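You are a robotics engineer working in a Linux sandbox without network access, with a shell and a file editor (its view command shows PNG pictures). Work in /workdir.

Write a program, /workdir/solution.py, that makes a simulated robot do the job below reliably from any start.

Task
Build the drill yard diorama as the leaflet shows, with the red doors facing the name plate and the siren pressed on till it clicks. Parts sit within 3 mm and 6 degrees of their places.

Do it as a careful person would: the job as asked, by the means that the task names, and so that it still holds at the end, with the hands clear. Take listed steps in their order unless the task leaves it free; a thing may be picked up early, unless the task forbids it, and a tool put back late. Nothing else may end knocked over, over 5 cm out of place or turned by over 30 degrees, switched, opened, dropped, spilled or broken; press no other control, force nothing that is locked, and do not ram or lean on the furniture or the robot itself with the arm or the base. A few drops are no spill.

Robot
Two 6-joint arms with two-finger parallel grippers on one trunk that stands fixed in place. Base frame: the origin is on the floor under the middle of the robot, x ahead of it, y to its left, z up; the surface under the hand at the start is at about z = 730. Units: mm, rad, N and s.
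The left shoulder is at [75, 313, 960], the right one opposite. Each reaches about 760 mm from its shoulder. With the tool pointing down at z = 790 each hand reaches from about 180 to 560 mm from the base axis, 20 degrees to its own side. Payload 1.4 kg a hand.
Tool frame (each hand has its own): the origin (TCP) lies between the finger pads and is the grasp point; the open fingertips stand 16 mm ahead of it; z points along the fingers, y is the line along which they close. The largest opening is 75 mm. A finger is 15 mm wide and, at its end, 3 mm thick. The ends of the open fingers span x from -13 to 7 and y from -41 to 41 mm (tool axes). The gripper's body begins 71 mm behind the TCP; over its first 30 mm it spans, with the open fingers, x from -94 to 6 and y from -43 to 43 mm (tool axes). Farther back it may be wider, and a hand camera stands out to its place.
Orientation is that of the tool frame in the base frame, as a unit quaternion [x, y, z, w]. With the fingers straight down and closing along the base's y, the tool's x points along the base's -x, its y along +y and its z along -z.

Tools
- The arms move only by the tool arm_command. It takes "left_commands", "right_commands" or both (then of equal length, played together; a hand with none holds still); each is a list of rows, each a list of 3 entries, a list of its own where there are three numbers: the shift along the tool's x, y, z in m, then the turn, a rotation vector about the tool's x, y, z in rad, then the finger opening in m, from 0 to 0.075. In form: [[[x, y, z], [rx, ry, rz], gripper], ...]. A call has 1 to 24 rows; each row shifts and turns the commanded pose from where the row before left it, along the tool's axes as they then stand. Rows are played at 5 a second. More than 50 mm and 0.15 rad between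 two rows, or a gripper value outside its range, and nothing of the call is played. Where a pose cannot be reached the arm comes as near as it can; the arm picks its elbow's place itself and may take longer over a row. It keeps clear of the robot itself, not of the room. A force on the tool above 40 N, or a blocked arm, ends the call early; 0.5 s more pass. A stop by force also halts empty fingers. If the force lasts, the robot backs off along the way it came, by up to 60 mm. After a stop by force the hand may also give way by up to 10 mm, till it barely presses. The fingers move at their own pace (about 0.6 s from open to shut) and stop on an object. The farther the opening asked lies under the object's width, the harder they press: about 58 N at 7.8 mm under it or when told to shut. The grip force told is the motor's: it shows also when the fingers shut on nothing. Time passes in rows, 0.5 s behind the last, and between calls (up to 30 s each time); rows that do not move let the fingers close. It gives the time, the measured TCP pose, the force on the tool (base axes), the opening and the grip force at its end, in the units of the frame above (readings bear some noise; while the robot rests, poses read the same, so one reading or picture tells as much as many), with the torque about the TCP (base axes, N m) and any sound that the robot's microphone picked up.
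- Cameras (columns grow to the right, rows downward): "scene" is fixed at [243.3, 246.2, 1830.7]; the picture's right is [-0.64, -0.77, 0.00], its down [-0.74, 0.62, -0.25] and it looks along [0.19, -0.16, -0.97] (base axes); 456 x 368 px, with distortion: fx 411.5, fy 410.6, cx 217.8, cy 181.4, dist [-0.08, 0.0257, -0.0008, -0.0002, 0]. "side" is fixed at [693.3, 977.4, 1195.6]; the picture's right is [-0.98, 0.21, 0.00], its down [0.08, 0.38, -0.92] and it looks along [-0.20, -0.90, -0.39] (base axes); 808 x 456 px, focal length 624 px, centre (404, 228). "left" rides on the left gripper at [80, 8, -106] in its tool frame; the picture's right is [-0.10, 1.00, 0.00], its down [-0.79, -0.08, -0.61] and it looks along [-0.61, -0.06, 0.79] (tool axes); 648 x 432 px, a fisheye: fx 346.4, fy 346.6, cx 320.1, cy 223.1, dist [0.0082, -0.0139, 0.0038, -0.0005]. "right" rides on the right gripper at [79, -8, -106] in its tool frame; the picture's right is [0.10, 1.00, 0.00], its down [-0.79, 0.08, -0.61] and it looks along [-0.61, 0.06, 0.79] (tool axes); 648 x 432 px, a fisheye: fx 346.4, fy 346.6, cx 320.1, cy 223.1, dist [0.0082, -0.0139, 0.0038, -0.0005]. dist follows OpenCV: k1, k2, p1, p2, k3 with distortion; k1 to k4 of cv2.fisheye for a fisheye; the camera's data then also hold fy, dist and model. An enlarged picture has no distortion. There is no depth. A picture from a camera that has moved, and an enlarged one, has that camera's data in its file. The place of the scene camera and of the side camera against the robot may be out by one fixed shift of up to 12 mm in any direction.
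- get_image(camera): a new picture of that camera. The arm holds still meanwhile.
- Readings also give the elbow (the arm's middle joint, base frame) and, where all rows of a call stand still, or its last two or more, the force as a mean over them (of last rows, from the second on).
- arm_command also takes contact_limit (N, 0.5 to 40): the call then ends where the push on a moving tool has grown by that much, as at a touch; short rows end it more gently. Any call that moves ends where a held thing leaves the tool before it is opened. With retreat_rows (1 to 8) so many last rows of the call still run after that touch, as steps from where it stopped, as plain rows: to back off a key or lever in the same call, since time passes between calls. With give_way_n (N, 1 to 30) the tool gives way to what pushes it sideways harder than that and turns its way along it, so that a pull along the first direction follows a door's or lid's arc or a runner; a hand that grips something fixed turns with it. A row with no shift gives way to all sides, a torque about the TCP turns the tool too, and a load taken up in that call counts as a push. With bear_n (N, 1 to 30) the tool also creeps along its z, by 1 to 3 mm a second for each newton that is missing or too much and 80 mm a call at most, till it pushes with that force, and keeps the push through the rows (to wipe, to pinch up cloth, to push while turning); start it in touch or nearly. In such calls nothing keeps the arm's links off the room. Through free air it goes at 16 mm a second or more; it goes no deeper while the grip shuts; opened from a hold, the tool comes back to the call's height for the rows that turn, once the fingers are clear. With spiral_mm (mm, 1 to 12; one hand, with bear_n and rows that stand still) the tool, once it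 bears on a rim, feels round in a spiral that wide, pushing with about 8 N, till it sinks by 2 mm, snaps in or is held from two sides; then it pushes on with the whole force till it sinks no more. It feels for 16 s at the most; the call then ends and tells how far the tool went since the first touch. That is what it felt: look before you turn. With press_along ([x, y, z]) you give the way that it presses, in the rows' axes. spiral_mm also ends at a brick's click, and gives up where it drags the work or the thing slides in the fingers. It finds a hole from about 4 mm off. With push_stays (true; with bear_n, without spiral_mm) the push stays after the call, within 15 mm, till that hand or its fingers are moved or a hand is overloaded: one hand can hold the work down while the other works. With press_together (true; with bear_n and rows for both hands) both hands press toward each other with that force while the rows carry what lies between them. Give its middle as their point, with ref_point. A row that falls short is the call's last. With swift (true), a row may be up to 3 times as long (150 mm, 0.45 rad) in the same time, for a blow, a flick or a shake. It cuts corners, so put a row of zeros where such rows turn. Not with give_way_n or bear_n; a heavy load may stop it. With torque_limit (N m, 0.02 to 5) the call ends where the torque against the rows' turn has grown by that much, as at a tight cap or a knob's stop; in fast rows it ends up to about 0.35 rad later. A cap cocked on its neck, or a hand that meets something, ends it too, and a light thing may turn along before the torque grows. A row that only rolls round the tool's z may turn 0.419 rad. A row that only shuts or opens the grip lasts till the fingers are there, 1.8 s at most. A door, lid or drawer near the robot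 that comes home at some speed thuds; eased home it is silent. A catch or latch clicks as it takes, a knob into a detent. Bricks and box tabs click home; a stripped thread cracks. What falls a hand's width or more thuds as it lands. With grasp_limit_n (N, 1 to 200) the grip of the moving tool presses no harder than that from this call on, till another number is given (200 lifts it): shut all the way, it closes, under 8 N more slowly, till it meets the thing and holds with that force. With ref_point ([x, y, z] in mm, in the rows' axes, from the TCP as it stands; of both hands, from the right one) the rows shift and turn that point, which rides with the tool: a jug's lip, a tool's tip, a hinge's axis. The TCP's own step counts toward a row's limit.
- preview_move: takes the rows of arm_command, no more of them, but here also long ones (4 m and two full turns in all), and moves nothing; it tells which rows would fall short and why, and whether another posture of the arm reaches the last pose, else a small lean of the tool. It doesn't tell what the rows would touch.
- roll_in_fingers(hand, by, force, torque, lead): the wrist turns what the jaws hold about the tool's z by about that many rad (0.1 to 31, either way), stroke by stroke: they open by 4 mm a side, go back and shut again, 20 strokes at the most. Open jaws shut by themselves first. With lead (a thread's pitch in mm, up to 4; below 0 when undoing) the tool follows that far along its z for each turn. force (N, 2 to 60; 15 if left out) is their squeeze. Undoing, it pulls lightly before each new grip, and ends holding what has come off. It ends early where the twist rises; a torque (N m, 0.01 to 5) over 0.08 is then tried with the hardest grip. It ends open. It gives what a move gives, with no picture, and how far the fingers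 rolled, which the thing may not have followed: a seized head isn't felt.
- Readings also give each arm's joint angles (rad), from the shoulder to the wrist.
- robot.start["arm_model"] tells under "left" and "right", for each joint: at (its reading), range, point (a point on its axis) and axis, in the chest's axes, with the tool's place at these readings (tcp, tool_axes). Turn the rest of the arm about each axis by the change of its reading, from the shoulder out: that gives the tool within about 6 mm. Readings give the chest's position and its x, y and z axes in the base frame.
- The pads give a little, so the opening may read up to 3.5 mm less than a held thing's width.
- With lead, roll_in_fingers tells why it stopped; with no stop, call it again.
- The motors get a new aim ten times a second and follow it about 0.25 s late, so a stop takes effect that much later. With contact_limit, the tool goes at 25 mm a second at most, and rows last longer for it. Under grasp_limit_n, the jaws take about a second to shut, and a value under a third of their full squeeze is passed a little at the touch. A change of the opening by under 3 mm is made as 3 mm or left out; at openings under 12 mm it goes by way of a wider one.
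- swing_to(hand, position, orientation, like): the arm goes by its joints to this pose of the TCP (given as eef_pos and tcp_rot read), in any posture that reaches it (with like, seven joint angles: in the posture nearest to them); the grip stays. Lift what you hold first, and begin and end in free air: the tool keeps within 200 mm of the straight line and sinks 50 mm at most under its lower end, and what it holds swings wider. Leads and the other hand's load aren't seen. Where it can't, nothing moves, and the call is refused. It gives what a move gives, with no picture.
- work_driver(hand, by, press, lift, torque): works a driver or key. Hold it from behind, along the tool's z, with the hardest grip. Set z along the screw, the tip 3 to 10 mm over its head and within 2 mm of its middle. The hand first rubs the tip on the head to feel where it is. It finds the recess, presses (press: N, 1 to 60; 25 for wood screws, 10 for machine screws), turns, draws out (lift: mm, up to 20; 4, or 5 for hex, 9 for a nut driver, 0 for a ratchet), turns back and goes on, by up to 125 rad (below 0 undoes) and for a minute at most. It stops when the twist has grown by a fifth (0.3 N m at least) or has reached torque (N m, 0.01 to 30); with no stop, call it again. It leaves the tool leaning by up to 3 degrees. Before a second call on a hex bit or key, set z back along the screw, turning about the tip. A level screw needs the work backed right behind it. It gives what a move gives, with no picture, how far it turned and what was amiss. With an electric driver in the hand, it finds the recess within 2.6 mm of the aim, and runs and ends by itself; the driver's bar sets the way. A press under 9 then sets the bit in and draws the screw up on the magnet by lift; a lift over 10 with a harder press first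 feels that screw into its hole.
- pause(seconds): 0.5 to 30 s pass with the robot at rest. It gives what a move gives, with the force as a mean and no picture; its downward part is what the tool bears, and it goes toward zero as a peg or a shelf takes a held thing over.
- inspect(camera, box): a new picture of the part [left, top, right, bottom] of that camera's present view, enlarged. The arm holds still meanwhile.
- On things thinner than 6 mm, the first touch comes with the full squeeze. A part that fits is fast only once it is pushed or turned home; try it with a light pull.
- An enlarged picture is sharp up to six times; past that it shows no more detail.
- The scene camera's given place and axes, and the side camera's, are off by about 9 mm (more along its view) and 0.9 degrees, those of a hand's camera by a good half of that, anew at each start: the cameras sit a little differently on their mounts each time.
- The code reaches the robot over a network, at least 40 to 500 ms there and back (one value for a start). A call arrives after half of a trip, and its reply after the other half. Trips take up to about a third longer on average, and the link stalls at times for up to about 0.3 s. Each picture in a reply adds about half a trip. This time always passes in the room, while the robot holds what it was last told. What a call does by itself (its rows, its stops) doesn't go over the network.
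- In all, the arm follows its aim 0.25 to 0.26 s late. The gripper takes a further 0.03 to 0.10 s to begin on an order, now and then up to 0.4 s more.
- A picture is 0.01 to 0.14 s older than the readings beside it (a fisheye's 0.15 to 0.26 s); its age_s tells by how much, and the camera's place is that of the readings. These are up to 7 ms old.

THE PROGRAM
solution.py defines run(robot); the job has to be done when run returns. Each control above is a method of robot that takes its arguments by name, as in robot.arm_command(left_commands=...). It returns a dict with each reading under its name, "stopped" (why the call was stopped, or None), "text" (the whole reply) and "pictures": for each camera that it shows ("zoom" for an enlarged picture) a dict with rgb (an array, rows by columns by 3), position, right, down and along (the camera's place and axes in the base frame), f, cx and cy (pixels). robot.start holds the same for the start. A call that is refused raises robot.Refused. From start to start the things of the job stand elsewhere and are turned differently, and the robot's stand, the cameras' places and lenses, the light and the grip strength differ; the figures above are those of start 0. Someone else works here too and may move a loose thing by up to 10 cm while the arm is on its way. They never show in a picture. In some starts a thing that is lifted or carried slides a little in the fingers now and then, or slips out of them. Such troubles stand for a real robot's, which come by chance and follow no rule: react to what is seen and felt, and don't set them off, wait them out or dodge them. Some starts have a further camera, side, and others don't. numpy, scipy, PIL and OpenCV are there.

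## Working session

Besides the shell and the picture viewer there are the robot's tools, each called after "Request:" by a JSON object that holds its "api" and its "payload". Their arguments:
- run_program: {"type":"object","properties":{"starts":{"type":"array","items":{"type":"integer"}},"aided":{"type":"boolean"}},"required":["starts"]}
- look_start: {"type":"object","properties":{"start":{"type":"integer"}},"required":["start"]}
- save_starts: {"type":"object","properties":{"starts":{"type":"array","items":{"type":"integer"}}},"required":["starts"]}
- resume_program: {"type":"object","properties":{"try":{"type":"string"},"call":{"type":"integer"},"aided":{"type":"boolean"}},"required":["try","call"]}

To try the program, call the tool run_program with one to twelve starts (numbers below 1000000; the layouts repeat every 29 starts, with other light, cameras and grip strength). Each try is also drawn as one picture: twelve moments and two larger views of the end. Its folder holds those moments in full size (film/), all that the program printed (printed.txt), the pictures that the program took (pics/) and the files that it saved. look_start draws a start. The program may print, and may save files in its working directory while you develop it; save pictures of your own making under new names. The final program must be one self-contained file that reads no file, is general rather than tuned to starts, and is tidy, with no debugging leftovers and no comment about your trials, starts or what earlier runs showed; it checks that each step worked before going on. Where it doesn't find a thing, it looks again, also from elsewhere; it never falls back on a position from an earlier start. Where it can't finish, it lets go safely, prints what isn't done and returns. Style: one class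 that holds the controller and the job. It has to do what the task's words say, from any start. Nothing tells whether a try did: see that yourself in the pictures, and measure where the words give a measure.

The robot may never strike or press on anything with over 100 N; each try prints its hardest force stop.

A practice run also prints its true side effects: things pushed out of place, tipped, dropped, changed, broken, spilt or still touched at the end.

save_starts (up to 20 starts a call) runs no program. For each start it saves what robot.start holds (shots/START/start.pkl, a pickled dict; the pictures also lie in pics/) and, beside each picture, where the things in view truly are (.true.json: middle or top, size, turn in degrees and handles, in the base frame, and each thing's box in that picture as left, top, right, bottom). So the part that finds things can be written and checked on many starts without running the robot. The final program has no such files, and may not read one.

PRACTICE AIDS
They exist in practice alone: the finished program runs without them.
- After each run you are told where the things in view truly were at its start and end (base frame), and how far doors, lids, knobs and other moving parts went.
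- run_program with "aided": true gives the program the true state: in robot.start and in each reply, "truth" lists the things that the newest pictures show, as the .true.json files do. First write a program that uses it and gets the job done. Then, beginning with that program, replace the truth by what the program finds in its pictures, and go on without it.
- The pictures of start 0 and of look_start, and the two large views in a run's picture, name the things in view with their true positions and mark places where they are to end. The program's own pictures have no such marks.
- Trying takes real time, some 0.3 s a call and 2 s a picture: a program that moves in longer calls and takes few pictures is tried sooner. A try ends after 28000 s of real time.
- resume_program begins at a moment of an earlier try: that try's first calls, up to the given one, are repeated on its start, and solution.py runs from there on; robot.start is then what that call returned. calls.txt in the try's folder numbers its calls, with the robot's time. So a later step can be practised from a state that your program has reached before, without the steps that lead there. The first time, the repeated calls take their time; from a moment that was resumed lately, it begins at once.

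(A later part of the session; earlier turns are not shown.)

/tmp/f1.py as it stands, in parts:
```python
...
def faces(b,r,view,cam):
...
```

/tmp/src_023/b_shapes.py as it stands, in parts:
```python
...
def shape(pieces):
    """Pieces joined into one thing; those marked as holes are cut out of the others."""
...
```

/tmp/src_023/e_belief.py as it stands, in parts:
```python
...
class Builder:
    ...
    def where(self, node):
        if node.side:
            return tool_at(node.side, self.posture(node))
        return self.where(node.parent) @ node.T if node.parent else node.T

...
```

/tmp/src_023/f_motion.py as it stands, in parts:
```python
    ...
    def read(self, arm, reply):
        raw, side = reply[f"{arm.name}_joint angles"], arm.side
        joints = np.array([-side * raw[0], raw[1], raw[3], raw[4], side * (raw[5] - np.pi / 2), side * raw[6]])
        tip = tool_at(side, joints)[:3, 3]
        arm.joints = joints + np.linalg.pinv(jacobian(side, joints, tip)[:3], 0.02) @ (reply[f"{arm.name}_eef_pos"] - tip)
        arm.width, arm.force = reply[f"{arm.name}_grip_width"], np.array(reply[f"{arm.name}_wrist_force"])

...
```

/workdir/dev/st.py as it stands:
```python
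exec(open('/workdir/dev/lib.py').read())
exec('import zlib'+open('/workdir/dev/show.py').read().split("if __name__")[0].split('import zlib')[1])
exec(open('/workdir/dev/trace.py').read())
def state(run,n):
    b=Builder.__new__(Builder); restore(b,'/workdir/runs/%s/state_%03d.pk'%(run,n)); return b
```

View /tmp/s.png

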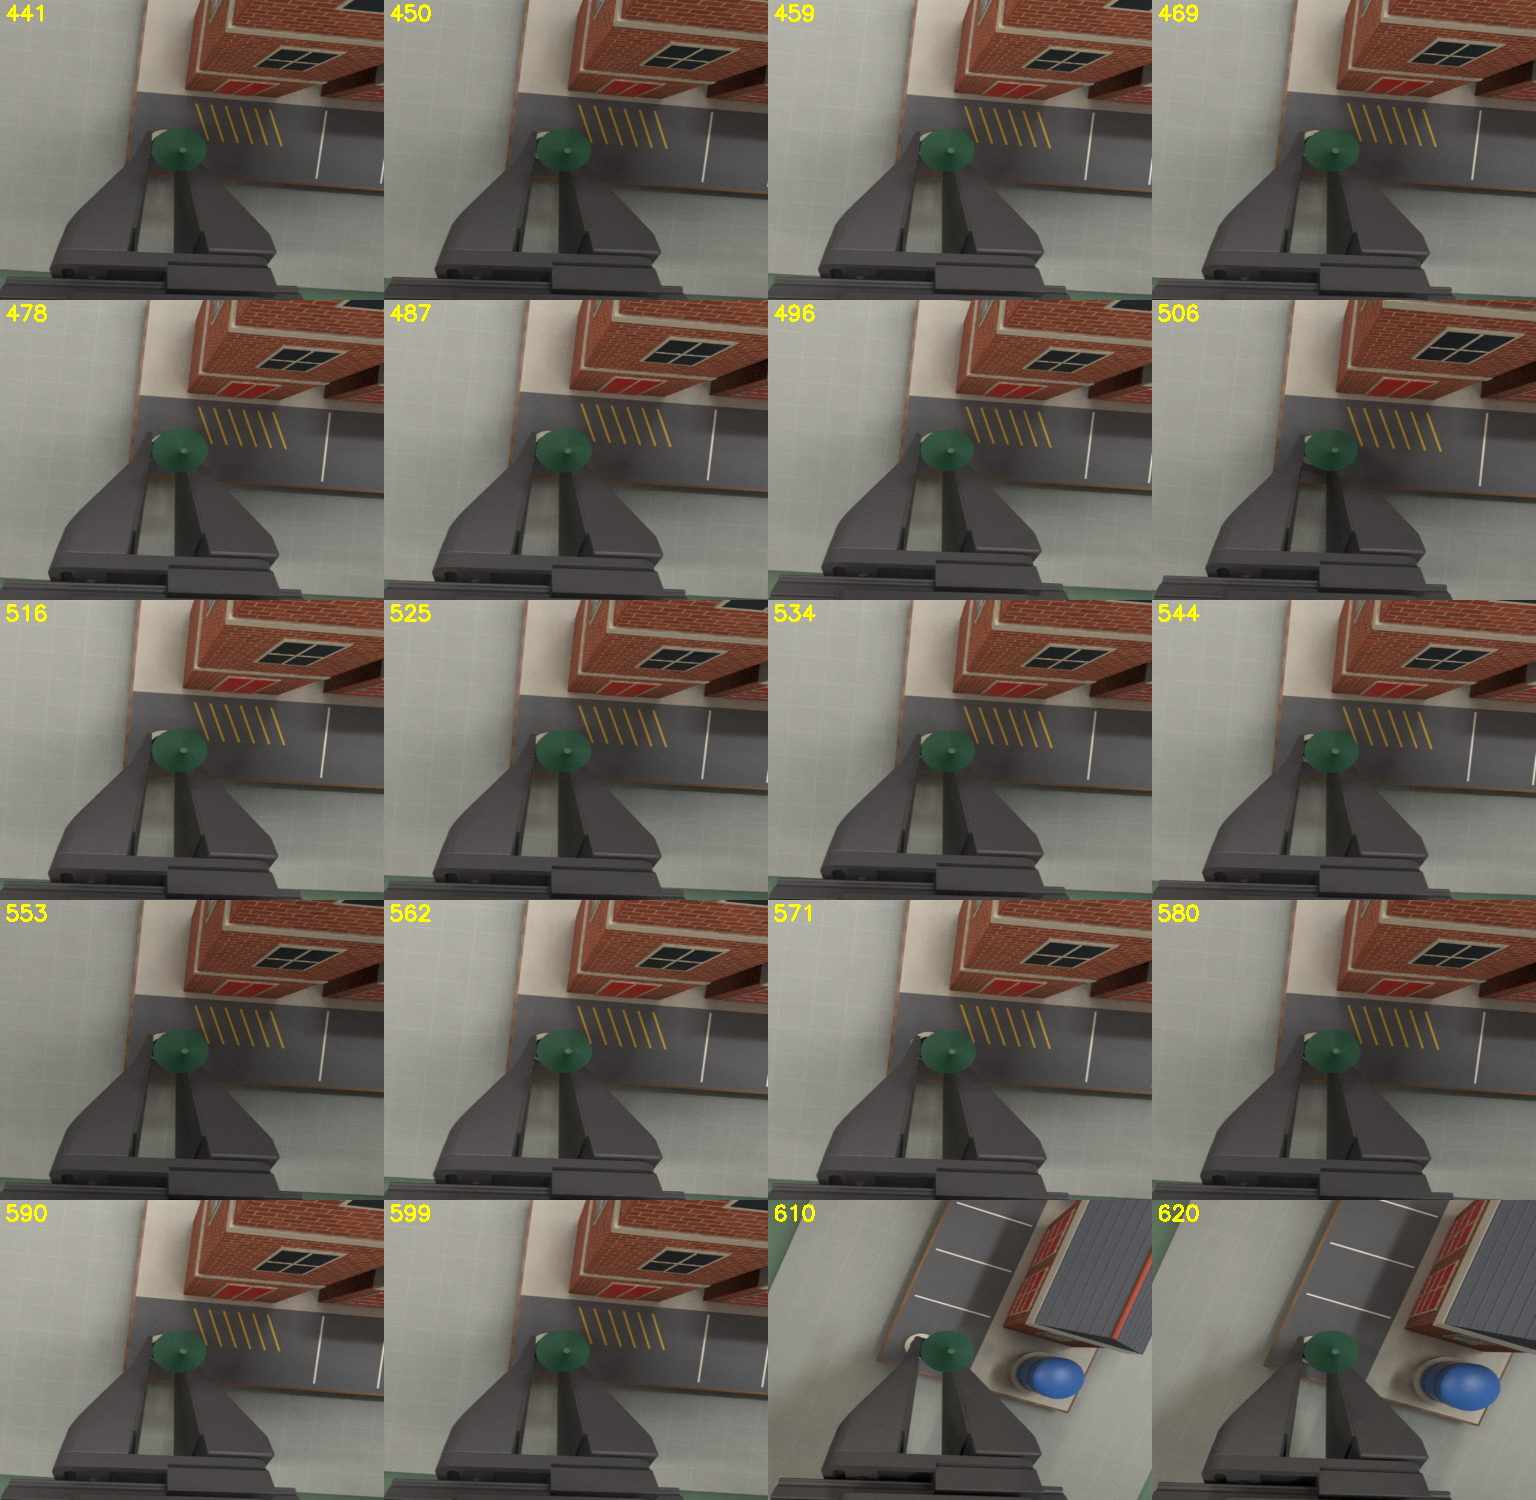

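```bash
cd /workdir; python3 - <<'E'
import glob,cv2,numpy as np
fs=sorted(glob.glob('runs/023_start125/pics/*.png'))
sel=[f for f in fs if 386<=int(f.split('/')[-1][:3])<=420 and ('zoom' in f or 'left' in f or 'right' in f)]
print([f.split('/')[-1] for f in sel])
ims=[]
for f in sel[:36]:
    im=cv2.imread(f); im=cv2.resize(im,(256,180)); cv2.putText(im,f.split('/')[-1][:-4],(5,15),0,0.5,(0,255,255),1); ims.append(im)
while len(ims)%6: ims.append(ims[0]*0)
cv2.imwrite('/tmp/s.png',np.vstack([np.hstack(ims[i:i+6]) for i in range(0,len(ims),6)]))
E
grep -n -A60 "^300 " runs/024_start125/trace.txt | grep -v " see \| F " | cut -c1-170 | head -50
```

```text
['395_left.png', '396_zoom.png', '398_left.png', '404_right.png', '406_right.png', '411_right.png', '412_zoom.png', '415_right.png', '416_zoom.png', '418_right.png', '419_zoom.png']
425:300   528    misfit [-0.1  0.2  1.8] 1.8d
426:300   528  SEATED siren
427:300   528  pick lantern post lantern post
428:300   528   plan_pick lantern post lantern post 
429:300   528     -> left at [ 448.3 -215.5  731.7] pinch [ 0.  0. 24.] tilt 38 
431-302   535   plan_pick lantern post lantern post 
432-302   535     -> right at [ 450.7 -217.9  729.6] pinch [ 0.  0. 24.] tilt 36 
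435-309   554     miss [ 1.7 -3.7  0.7] [-0.2 -0.3 -0.4] 3.4 step [-9  0  0  0 -6  7]
436-310   556     miss [0.3 0.1 0.3] [-0.1 -0.4 -0.2] 0.4 step [0 0 0 0 0 0]
437-311   559   grip 0 -> 12.9
440-314   561     load 0.45 [15.9  0.9 -7.4] axis [ 61  -1 -79] anchor [15.4 -0.  -6.8]
441-314   561  put right
442-314   561   plan_put right 
443-314   561     -> base [370.7 213.1 737.5] tilt 37
446-318   569     load 0.46 [16.4  0.9 -7.8] axis [ 61  -2 -79] anchor [15.9  0.9 -7.4]
447-318   569   aim right 
450-321   572      load 0.43 [15.9  0.8 -7.3] axis [ 61  -1 -79] anchor [15.9  0.9 -7.4]
451-321   572      miss [ 0.9 -3.4  0.3] [-0.5  0.2  0. ] 7.8 step [  0   0   0  11 -13   0]
454-324   575      load 0.41 [16.   0.7 -7.1] axis [ 61  -1 -79] anchor [15.9  0.9 -7.4]
455-324   575      miss [ 0.1 -0.3 -0. ] [ 0.1  0.7 -0. ] 0.8 step [ 0  0  0  0  0 -7]
456-324   575   lower right 
459-327   579      load 0.46 [16.3  0.9 -7.9] axis [ 61  -2 -79] anchor [15.9  0.9 -7.4]
460-327   579      misfit [-0.8 -1.5  9.5] 1.4d
461-327   579      miss [  0.8   1.5 -12. ] [ 1.4  0.2 -0. ] 15.1 step [  0   0  55 -78   0   0]
464-330   582      load 0.42 [16.   0.9 -7.7] axis [ 61  -2 -79] anchor [15.9  0.9 -7.4]
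465-330   582      misfit [-0.9 -0.5  1. ] 0.4d
466-330   582   release right base
467-332   587    grip 34 -> 34.0
469-334   589    misfit [ 1.7  1.1 -2.1] 0.5d
470-334   589  SEATED lantern post
471-334   589  pick lantern post lantern post
472-334   589   plan_pick lantern post lantern post 
473-334   589     -> right at [ 509.  -215.3  731.2] pinch [ 0.  0. 24.] tilt 15 
476-339   604     miss [ 0.1  4.3 -0.3] [-0.1 -0.   0.6] 3.6 step [10  0  0 -4  0  0]
477-340   606     miss [ 0.5  0.3 -0.5] [-0.1  0.   0. ] 0.5 step [ 0  0  0  0  0 -8]
478-341   608   grip 0 -> 12.6
481-344   610     load 0.31 [  7.1   0.1 -11.2] axis [ 28  -1 -96] anchor [  6.7   0.  -10.1]
482-344   610  put right
483-344   610   plan_put right 
484-344   610     -> base [371.5  -3.2 737.4] tilt 16
487-348   620     load 0.32 [ 6.8  0.2 -9.7] axis [ 27   0 -96] anchor [  7.1   0.1 -11.2]
488-348   620   aim right 
```

View /tmp/s.png

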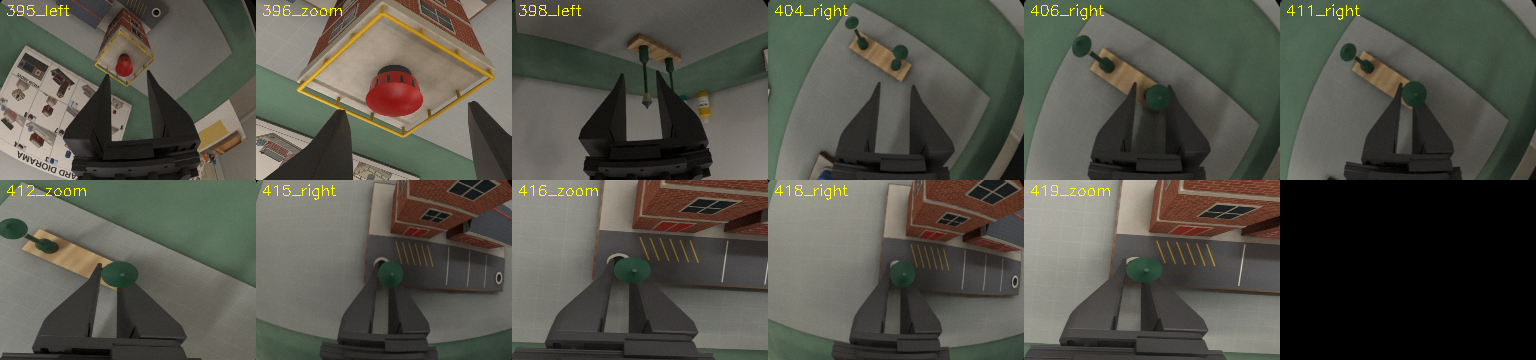

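```bash
cd /workdir; grep -E "^ *(1[0-9]|2[0-6]) " runs/024_start128/trace.txt | cut -c1-260; echo ...; grep -E "^ *(11[2-9]|12[0-2]) " runs/024_start128/trace.txt | cut -c1-220; ls runs/024_start128/*.pk | head -30 | tr '\n' ' '
```

```text
 11     6    see scene base 0.51/214 0.3mm 0.3d; board 0.52/237 1.2mm 0.4d
 11     6    found ('water butt', [336, -286, 761], 1.0) ('pump house', [546, -70, 771], 1.0) ('roof', [241, -16, 744], 0.99) ('storey', [542, 125, 772], 1.0) ('storey', [515, 429, 773], 1.0) ('storey', [305, 260, 771], 1.0) ('roof deck', [317, 375, 757], 1.0)
 13    16   see left base 0.51/216 0.6mm 0.7d; roof 0.53/239 12.4mm 1.1d; storey 0.55/234 1.7mm 2.5d; lanter 0.43/65 2.3mm 0.4d
 16    23   see left base 0.54/212 4.4mm 0.6d; storey 0.50/68 1.7mm 0.2d
 18    27   see left base 0.50/223 1.1mm 0.2d; NO storey 0.69/30 1.1mm 0.1d; lanter 0.48/64 2.9mm 0.1d
 21    34   see right base 0.52/202 1.3mm 0.9d; NO water  0.02/30 0.0mm 0.0d
 24    42   see right base 0.57/199 1.4mm 0.5d; NO ground 0.21/136 0.1mm 0.1d
 26    47   see right base 0.43/210 1.2mm 0.2d
 26    47  pick water butt water butt
 26    47   plan_pick water butt water butt 
 26    47     -> right at [ 344.6 -288.4  730.7] pinch [ 0.  0. 19.] tilt 0 
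...
112   151  withdraw right
112   151  walk_round storey
114   155   see left base 0.62/78 1.2mm 0.3d; storey 0.66/210 1.3mm 1.0d
114   155  walk_round storey
117   164   see right base 0.55/227 0.5mm 0.3d; storey 0.60/219 0.5mm 1.2d
117   164  walk_round storey
120   171   see left base 0.42/222 3.3mm 0.4d; storey 0.61/223 1.2mm 1.5d; NO water  0.43/13 0.1mm 0.0d
120   171  pick ground storey ground storey
120   171   plan_pick ground storey ground storey 
120   171     -> left at [317.1 256.7 734.4] pinch [ 0.  0. 26.] tilt 7 
122   177   see left base 0.57/156 1.1mm 0.1d; ground 0.64/225 1.0mm 1.4d
runs/024_start128/log.pk runs/024_start128/state_026.pk runs/024_start128/state_055.pk runs/024_start128/state_080.pk runs/024_start128/state_111.pk runs/024_start128/state_112.pk runs/024_start128/state_114.pk runs/024_start128/state_117.pk runs/024_start128/state_120.pk runs/024_start128/state_141.pk runs/024_start128/state_162.pk runs/024_start128/state_182.pk runs/024_start128/state_216.pk runs/024_start128/state_255.pk runs/024_start128/state_301.pk runs/024_start128/state_333.pk runs/024_start128/trace.txt.pk 
```

```bash
cd /workdir; grep -E "^ *(23[0-9]|24[0-9]|25[0-4]) " runs/024_start125/trace.txt | cut -c1-220; cat dev/show.py | head -50
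```

```text
230   393    see left base 0.55/250 1.0mm 0.1d; roof d 0.64/237 0.9mm 1.1d; NO window 0.40/216 0.2mm 0.0d; NO window 0.32/233 0.2mm 0.1d
230   393    misfit [ 0.3  0.2 -2.2] 0.2d
230   393  SEATED roof deck
230   393  pick siren siren
230   393   plan_pick siren siren 
230   393     -> left at [246.6  25.4 724.8] pinch [ 0.  0. 11.] tilt 15 
232   400   see left base 0.49/251 3.6mm 0.6d; board 0.50/247 1.7mm 0.3d; siren 0.75/85 0.3mm 1.8d
232   400   reconsider left siren
233   400   plan_pick siren siren 
233   400     -> right at [247.3  25.3 725.5] pinch [-2.9  0.8 10. ] tilt 27 
237   418   see right base 0.53/118 4.0mm 0.5d; siren 0.49/59 0.6mm 3.6d
237   418   reconsider right siren
238   418   plan_pick siren siren 
238   418     -> left at [247.1  24.7 725.6] pinch [ 0.  0. 11.] tilt 15 
242   433   see left base 0.49/250 3.4mm 0.6d; siren 0.75/87 0.9mm 1.8d
242   433   reconsider left siren
243   433   !! RuntimeError('the siren is hard to get at')
243   433  withdraw left
244   438  withdraw right
244   438  pick siren siren
244   438   plan_pick siren siren 
244   438   shove siren siren
244   438    plan_shove siren siren
244   438      -> left [255.2  29.9 734.5] [-0.9 -0.5  0. ] 20 tilt 0 to [228.9  16.4 734.5]
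246   448    see left base 0.50/245 2.1mm 0.4d; siren 0.59/73 0.7mm 2.9d; NO roof 0.47/82 0.1mm 0.0d
246   448    reconsider left siren
251   458    grip 75 -> 75.1
252   458    see left base 0.52/244 1.0mm 0.3d; siren 0.58/81 5.9mm 4.7d; NO pump h 0.66/183 0.3mm 0.0d
252   458    reconsider left siren
253   458  pick siren siren
253   458   plan_pick siren siren 
253   458     -> left at [234.3  21.4 729.9] pinch [ 0. -0. 11.] tilt 8 
"""show.py RUN n n n ... : pictures of those calls with the filter's belief drawn in."""
from lib import *
import zlib
def stream(d):
    f=open(d+'/log.pk','rb'); n=0
    while True:
        try: b=pickle.load(f)
        except EOFError: return
        yield n,b; n+=1
def calls(d,ns):
    out={}
    for n,b in stream(d):
        if n in ns: out[n]=pickle.loads(zlib.decompress(b))
        if n>=max(ns): break
    return out
def studies(d):
    f=open(d+'/trace.txt.pk','rb'); S={}
    while True:
        try: s=pickle.load(f); S[s[0]]=s
        except EOFError: return S
KINDS={k.name:k for k in (BASE,BOARD,TABLE,LEAFLET,TRUNK,STOREY,GROUND,WINDOW,HOUSE,ROOF,DECK,SIREN,BUTT,POST)}
if __name__=='__main__':
    d=glob.glob('/workdir/runs/'+sys.argv[1])[0]; opts=[a for a in sys.argv[2:] if '=' in a]; ns=[int(a) for a in sys.argv[2:] if '=' not in a]
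    o=dict(a.split('=') for a in opts); C=calls(d,ns); S=studies(d); ims=[]
    for n in ns:
        name,k,r=C[n]; v=view_of(list(r['pictures'].values())[-1])
        if n in S and 'raw' not in o:
            _,T,f,c,things,tool=S[n][:6]; v.T=T
            th=[(KINDS[a].form,b) for a,b in things if a not in('table','trunk')]
            if tool: th.append((fingers(round(tool[1])),tool[0]))
            im=overlay(v,th,up=2)
        else: im=cv2.resize((255*(v.rgb/255.)**.8).astype('u1'),None,fx=2,fy=2,interpolation=cv2.INTER_CUBIC)
        if 'crop' in o:
            a,b,c_,d_=[2*int(x) for x in o['crop'].split(',')]; im=im[b:d_,a:c_]
        ims.append(im)
    cols=int(o.get('cols',2)); mont(ims,'/tmp/s.png',cols=cols,w=int(o.get('w',1500//cols)),labels=ns)
```

```bash
cd /workdir; cat > /tmp/t.py <<'E'
exec(open('/workdir/dev/st.py').read())
np.set_printoptions(precision=1,suppress=True)
for n in (26,55,80,111):
    b=state('024_start128',n)
    for p in b.parts[3:6]: print(n,p.sort.name,b.where(p)[:3,3],p.faces.round(1).tolist())
E
python3 /tmp/t.py; python3 dev/show.py 024_start128 13 16 18 24 raw=1
```

```text
26 window storey [554.5 122.6 730.2] [[0.0, 0.0, 0.0], [0.0, 0.0, 0.0], [22.1, 0.0, 22.1], [36.0, 0.0, 36.0]]
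26 window storey [527.6 427.6 730.2] [[7.1, 0.0, 7.1], [0.0, 0.0, 0.0], [0.0, 0.0, 0.0], [1.1, 0.1, 1.6]]
26 ground storey [317.2 258.6 730.3] [[10.5, 10.5, 0.0], [0.0, 0.0, 0.0], [0.0, 0.0, 0.0], [0.0, 9.0, 8.6]]
55 window storey [552.8 117.  730.3] [[0.0, 0.0, 0.0], [0.0, 0.0, 0.0], [22.1, 0.0, 22.1], [90.0, 0.0, 90.0]]
55 window storey [527.9 422.3 730.3] [[7.1, 0.0, 7.1], [0.0, 0.0, 0.0], [0.0, 0.0, 0.0], [1.1, 0.1, 1.6]]
55 ground storey [316.1 255.1 730.6] [[10.5, 10.5, 0.0], [0.0, 0.0, 0.0], [0.0, 0.0, 0.0], [0.0, 9.0, 8.6]]
80 window storey [554.4 118.3 731.5] [[5.6, 0.0, 5.6], [0.0, 0.0, 0.0], [22.1, 0.0, 22.1], [162.0, 0.0, 162.0]]
80 window storey [527.7 423.6 731.1] [[23.7, 0.0, 23.7], [0.0, 0.0, 0.0], [0.0, 0.0, 0.0], [4.2, 0.4, 6.3]]
80 ground storey [317.  254.9 731.9] [[12.0, 12.1, 0.0], [0.0, 0.0, 0.0], [0.0, 0.0, 0.0], [0.0, 9.0, 8.6]]
111 window storey [554.5 117.9 731.8] [[5.6, 0.0, 5.6], [0.0, 0.0, 0.0], [28.8, 0.0, 28.8], [234.0, 0.0, 234.0]]
111 window storey [528.6 423.4 731.7] [[23.7, 0.0, 23.7], [0.0, 0.0, 0.0], [0.0, 0.0, 0.0], [4.2, 0.4, 6.3]]
111 window storey [317.6 255.8 733.1] [[12.0, 12.1, 0.0], [0.0, 0.0, 0.0], [0.0, 0.0, 0.0], [48.6, 21.6, 79.9]]
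```

View /tmp/s.png

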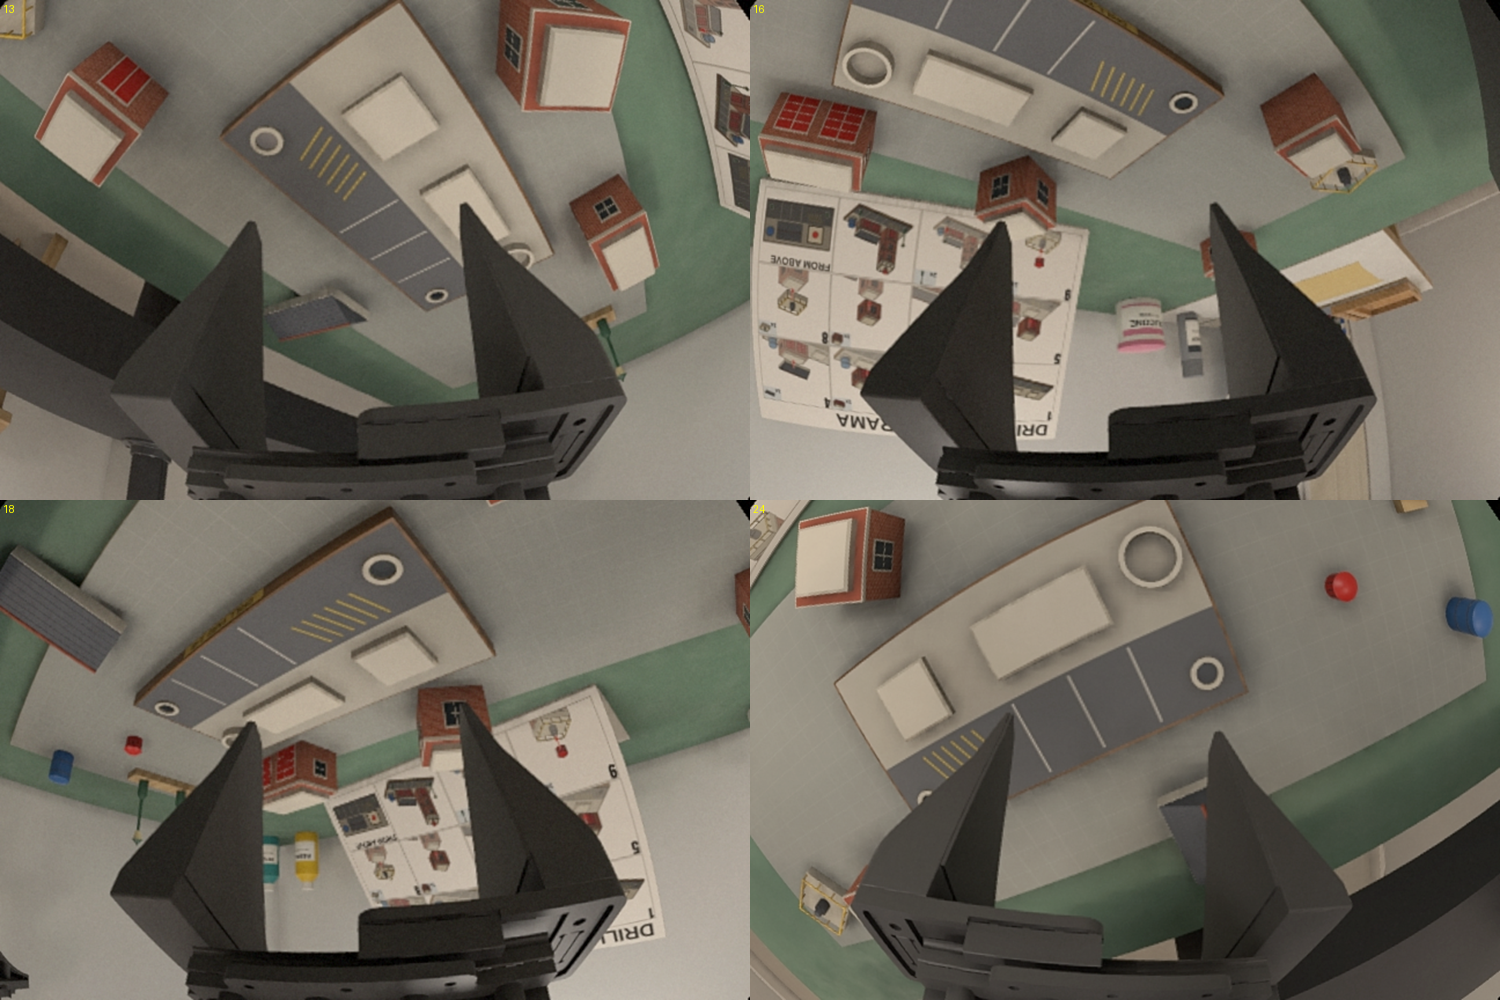

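```bash
cd /workdir; grep -E "^ *(8[0-9]|9[0-9]|10[0-9]|11[01]) .* see " runs/024_start128/trace.txt | cut -c1-150 | head -14; python3 dev/show.py 024_start128 94 104
```

```text
 80   107    see right base 0.56/247 2.9mm 0.3d; pump h 0.68/220 0.9mm 0.7d
 83   117   see left base 0.47/245 0.3mm 0.1d; roof 0.61/247 2.1mm 0.5d; NO ground 0.73/40 0.2mm 0.0d
 85   119   see left base 0.46/225 1.8mm 0.3d; roof 0.52/247 0.3mm 0.4d
 89   124   see left base 0.47/230 2.3mm 0.4d; NO window 0.73/44 0.1mm 0.0d
 91   129   see left base 0.56/233 0.8mm 0.1d
 93   131    see left base 0.60/225 1.5mm 0.2d
 95   133    see left base 0.61/221 1.2mm 0.1d
 97   135    see left base 0.61/222 0.3mm 0.1d
 99   137    see left base 0.61/222 0.2mm 0.1d
101   138    see left base 0.59/223 1.5mm 0.3d
103   140    see left base 0.60/225 0.5mm 0.1d
105   142    see left base 0.61/221 1.1mm 0.2d
107   144    see left base 0.59/224 0.4mm 0.1d
111   149    see left base 0.51/222 1.7mm 0.2d; roof 0.60/250 1.3mm 0.7d; NO window 0.04/77 0.0mm 0.0dTraceback (most recent call last):
  File "/workdir/dev/show.py", line 26, in <module>
    name,k,r=C[n]; v=view_of(list(r['pictures'].values())[-1])
                             ~~~~~~~~~~~~~~~~~~~~~~~~~~~~^^^^
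IndexError: list index out of range
```

```bash
cd /workdir; python3 dev/show.py 024_start128 89 93 103 111
```

```text
(no output)
```

View /tmp/s.png

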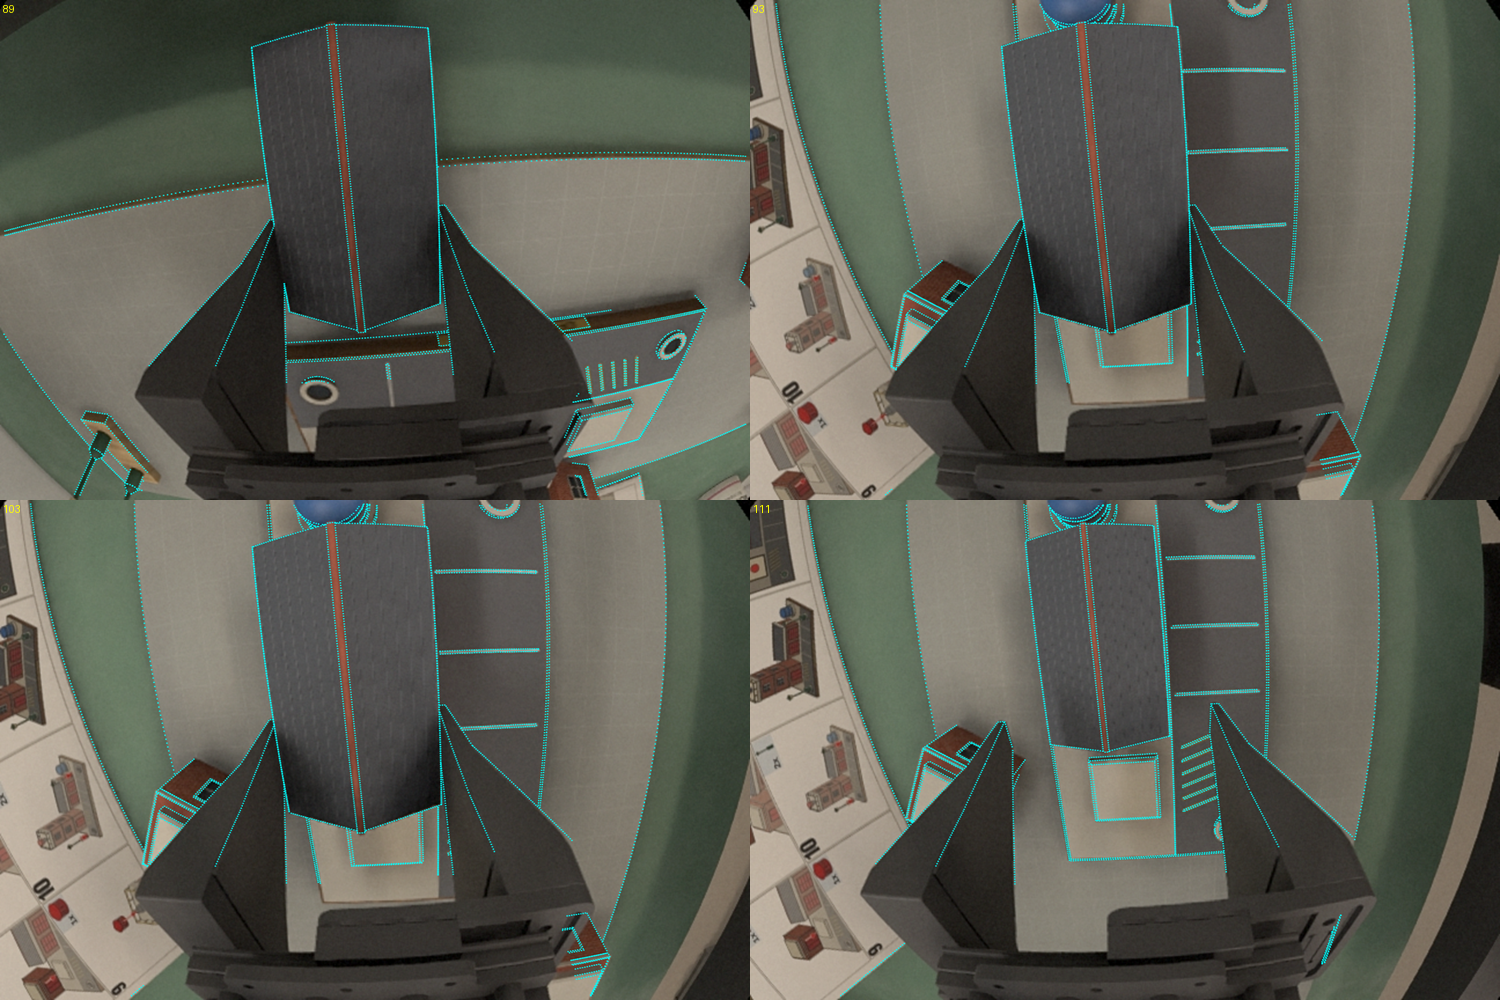

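```bash
cd /workdir; cat > dev/sheet.py <<'E'
"""sheet.py RUN from to [step] [kinds] : contact sheet of a run's own pictures"""
import glob,cv2,sys,numpy as np
run,a,b=sys.argv[1],int(sys.argv[2]),int(sys.argv[3]); st=int(sys.argv[4]) if len(sys.argv)>4 else 1
kinds=sys.argv[5].split(',') if len(sys.argv)>5 else ['left','right']
fs=[f for f in sorted(glob.glob('/workdir/runs/%s/pics/*.png'%run)) if a<=int(f.split('/')[-1].split('_')[0])<=b and any(k in f.split('/')[-1] for k in kinds)][::st][:48]
cols=4 if len(fs)<=16 else 6 if len(fs)<=36 else 8; w=1536//cols; ims=[]
for f in fs:
    im=cv2.resize((255*(cv2.imread(f)/255.)**.8).astype('u1'),(w,w*2//3),interpolation=cv2.INTER_AREA); cv2.putText(im,f.split('/')[-1][:-4],(5,15),0,0.5,(0,255,255),1); ims.append(im)
while len(ims)%cols: ims.append(ims[0]*0)
cv2.imwrite('/tmp/s.png',np.vstack([np.hstack(ims[i:i+cols]) for i in range(0,len(ims),cols)]))
E
python3 dev/sheet.py 023_start139 290 500 2
```

```text
(no output)
```

View /tmp/s.png

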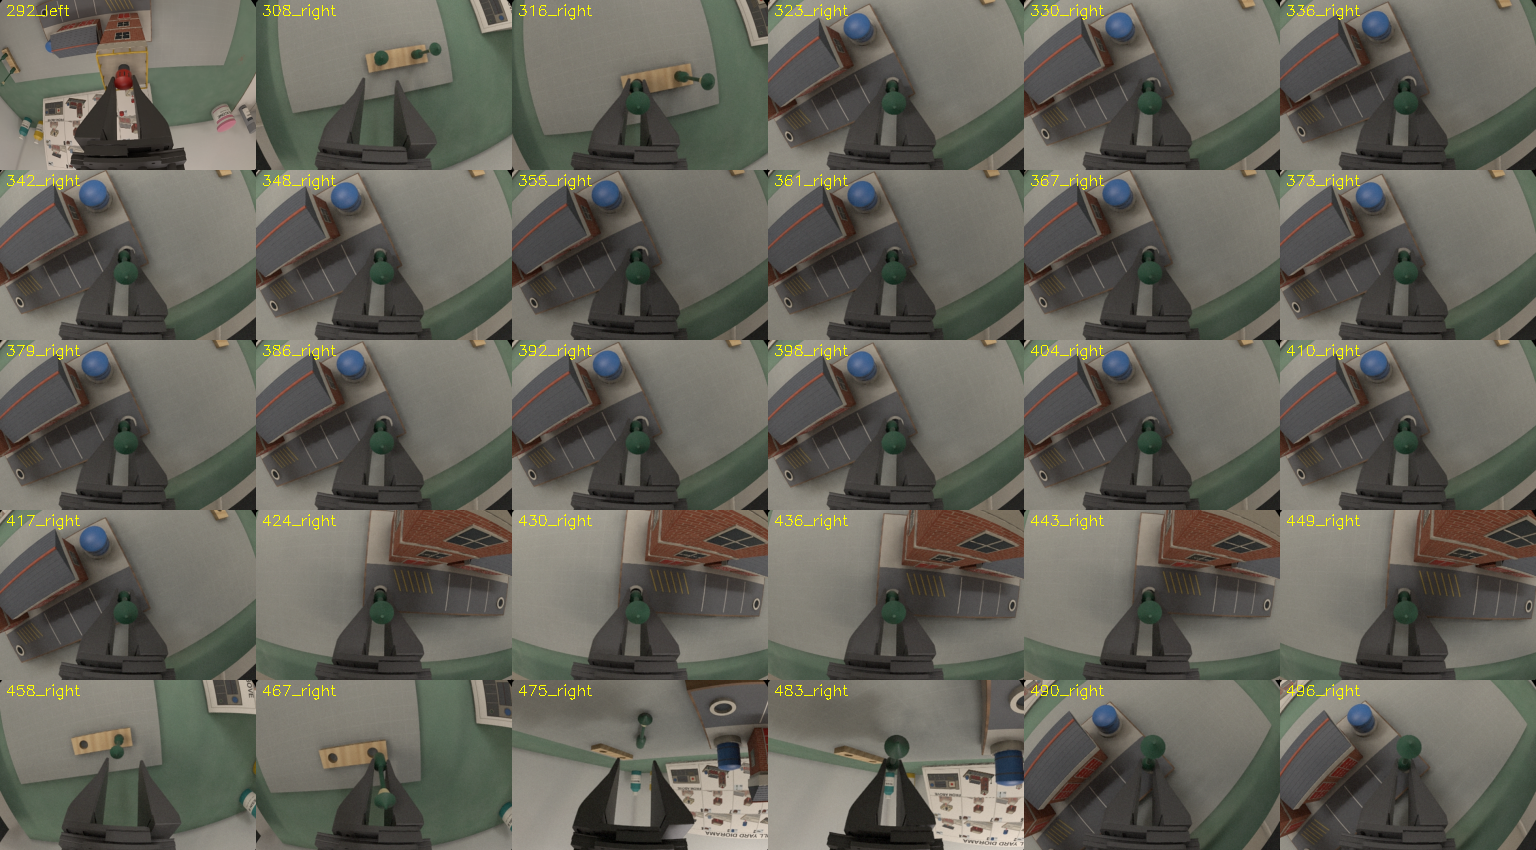

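```bash
cd /workdir; python3 - <<'E'
import glob,cv2,numpy as np
fs=[f for f in sorted(glob.glob('runs/023_start139/pics/*_zoom.png')) if 320<=int(f[-12:-9])<=452]
print(len(fs),cv2.imread(fs[0]).shape)
ims=[]
for f in fs[:48]:
    im=cv2.imread(f); h,w=im.shape[:2]; im=im[int(h*.22):int(h*.62),int(w*.5-h*.2):int(w*.5+h*.2)]
    im=cv2.resize((255*(im/255.)**.6).astype('u1'),(192,192),interpolation=cv2.INTER_CUBIC); cv2.putText(im,f[-12:-9],(5,15),0,0.5,(0,255,255),1); ims.append(im)
while len(ims)%8: ims.append(ims[0]*0)
cv2.imwrite('/tmp/s.png',np.vstack([np.hstack(ims[i:i+8]) for i in range(0,len(ims),8)]))
E
```

```text
42 (648, 648, 3)
```

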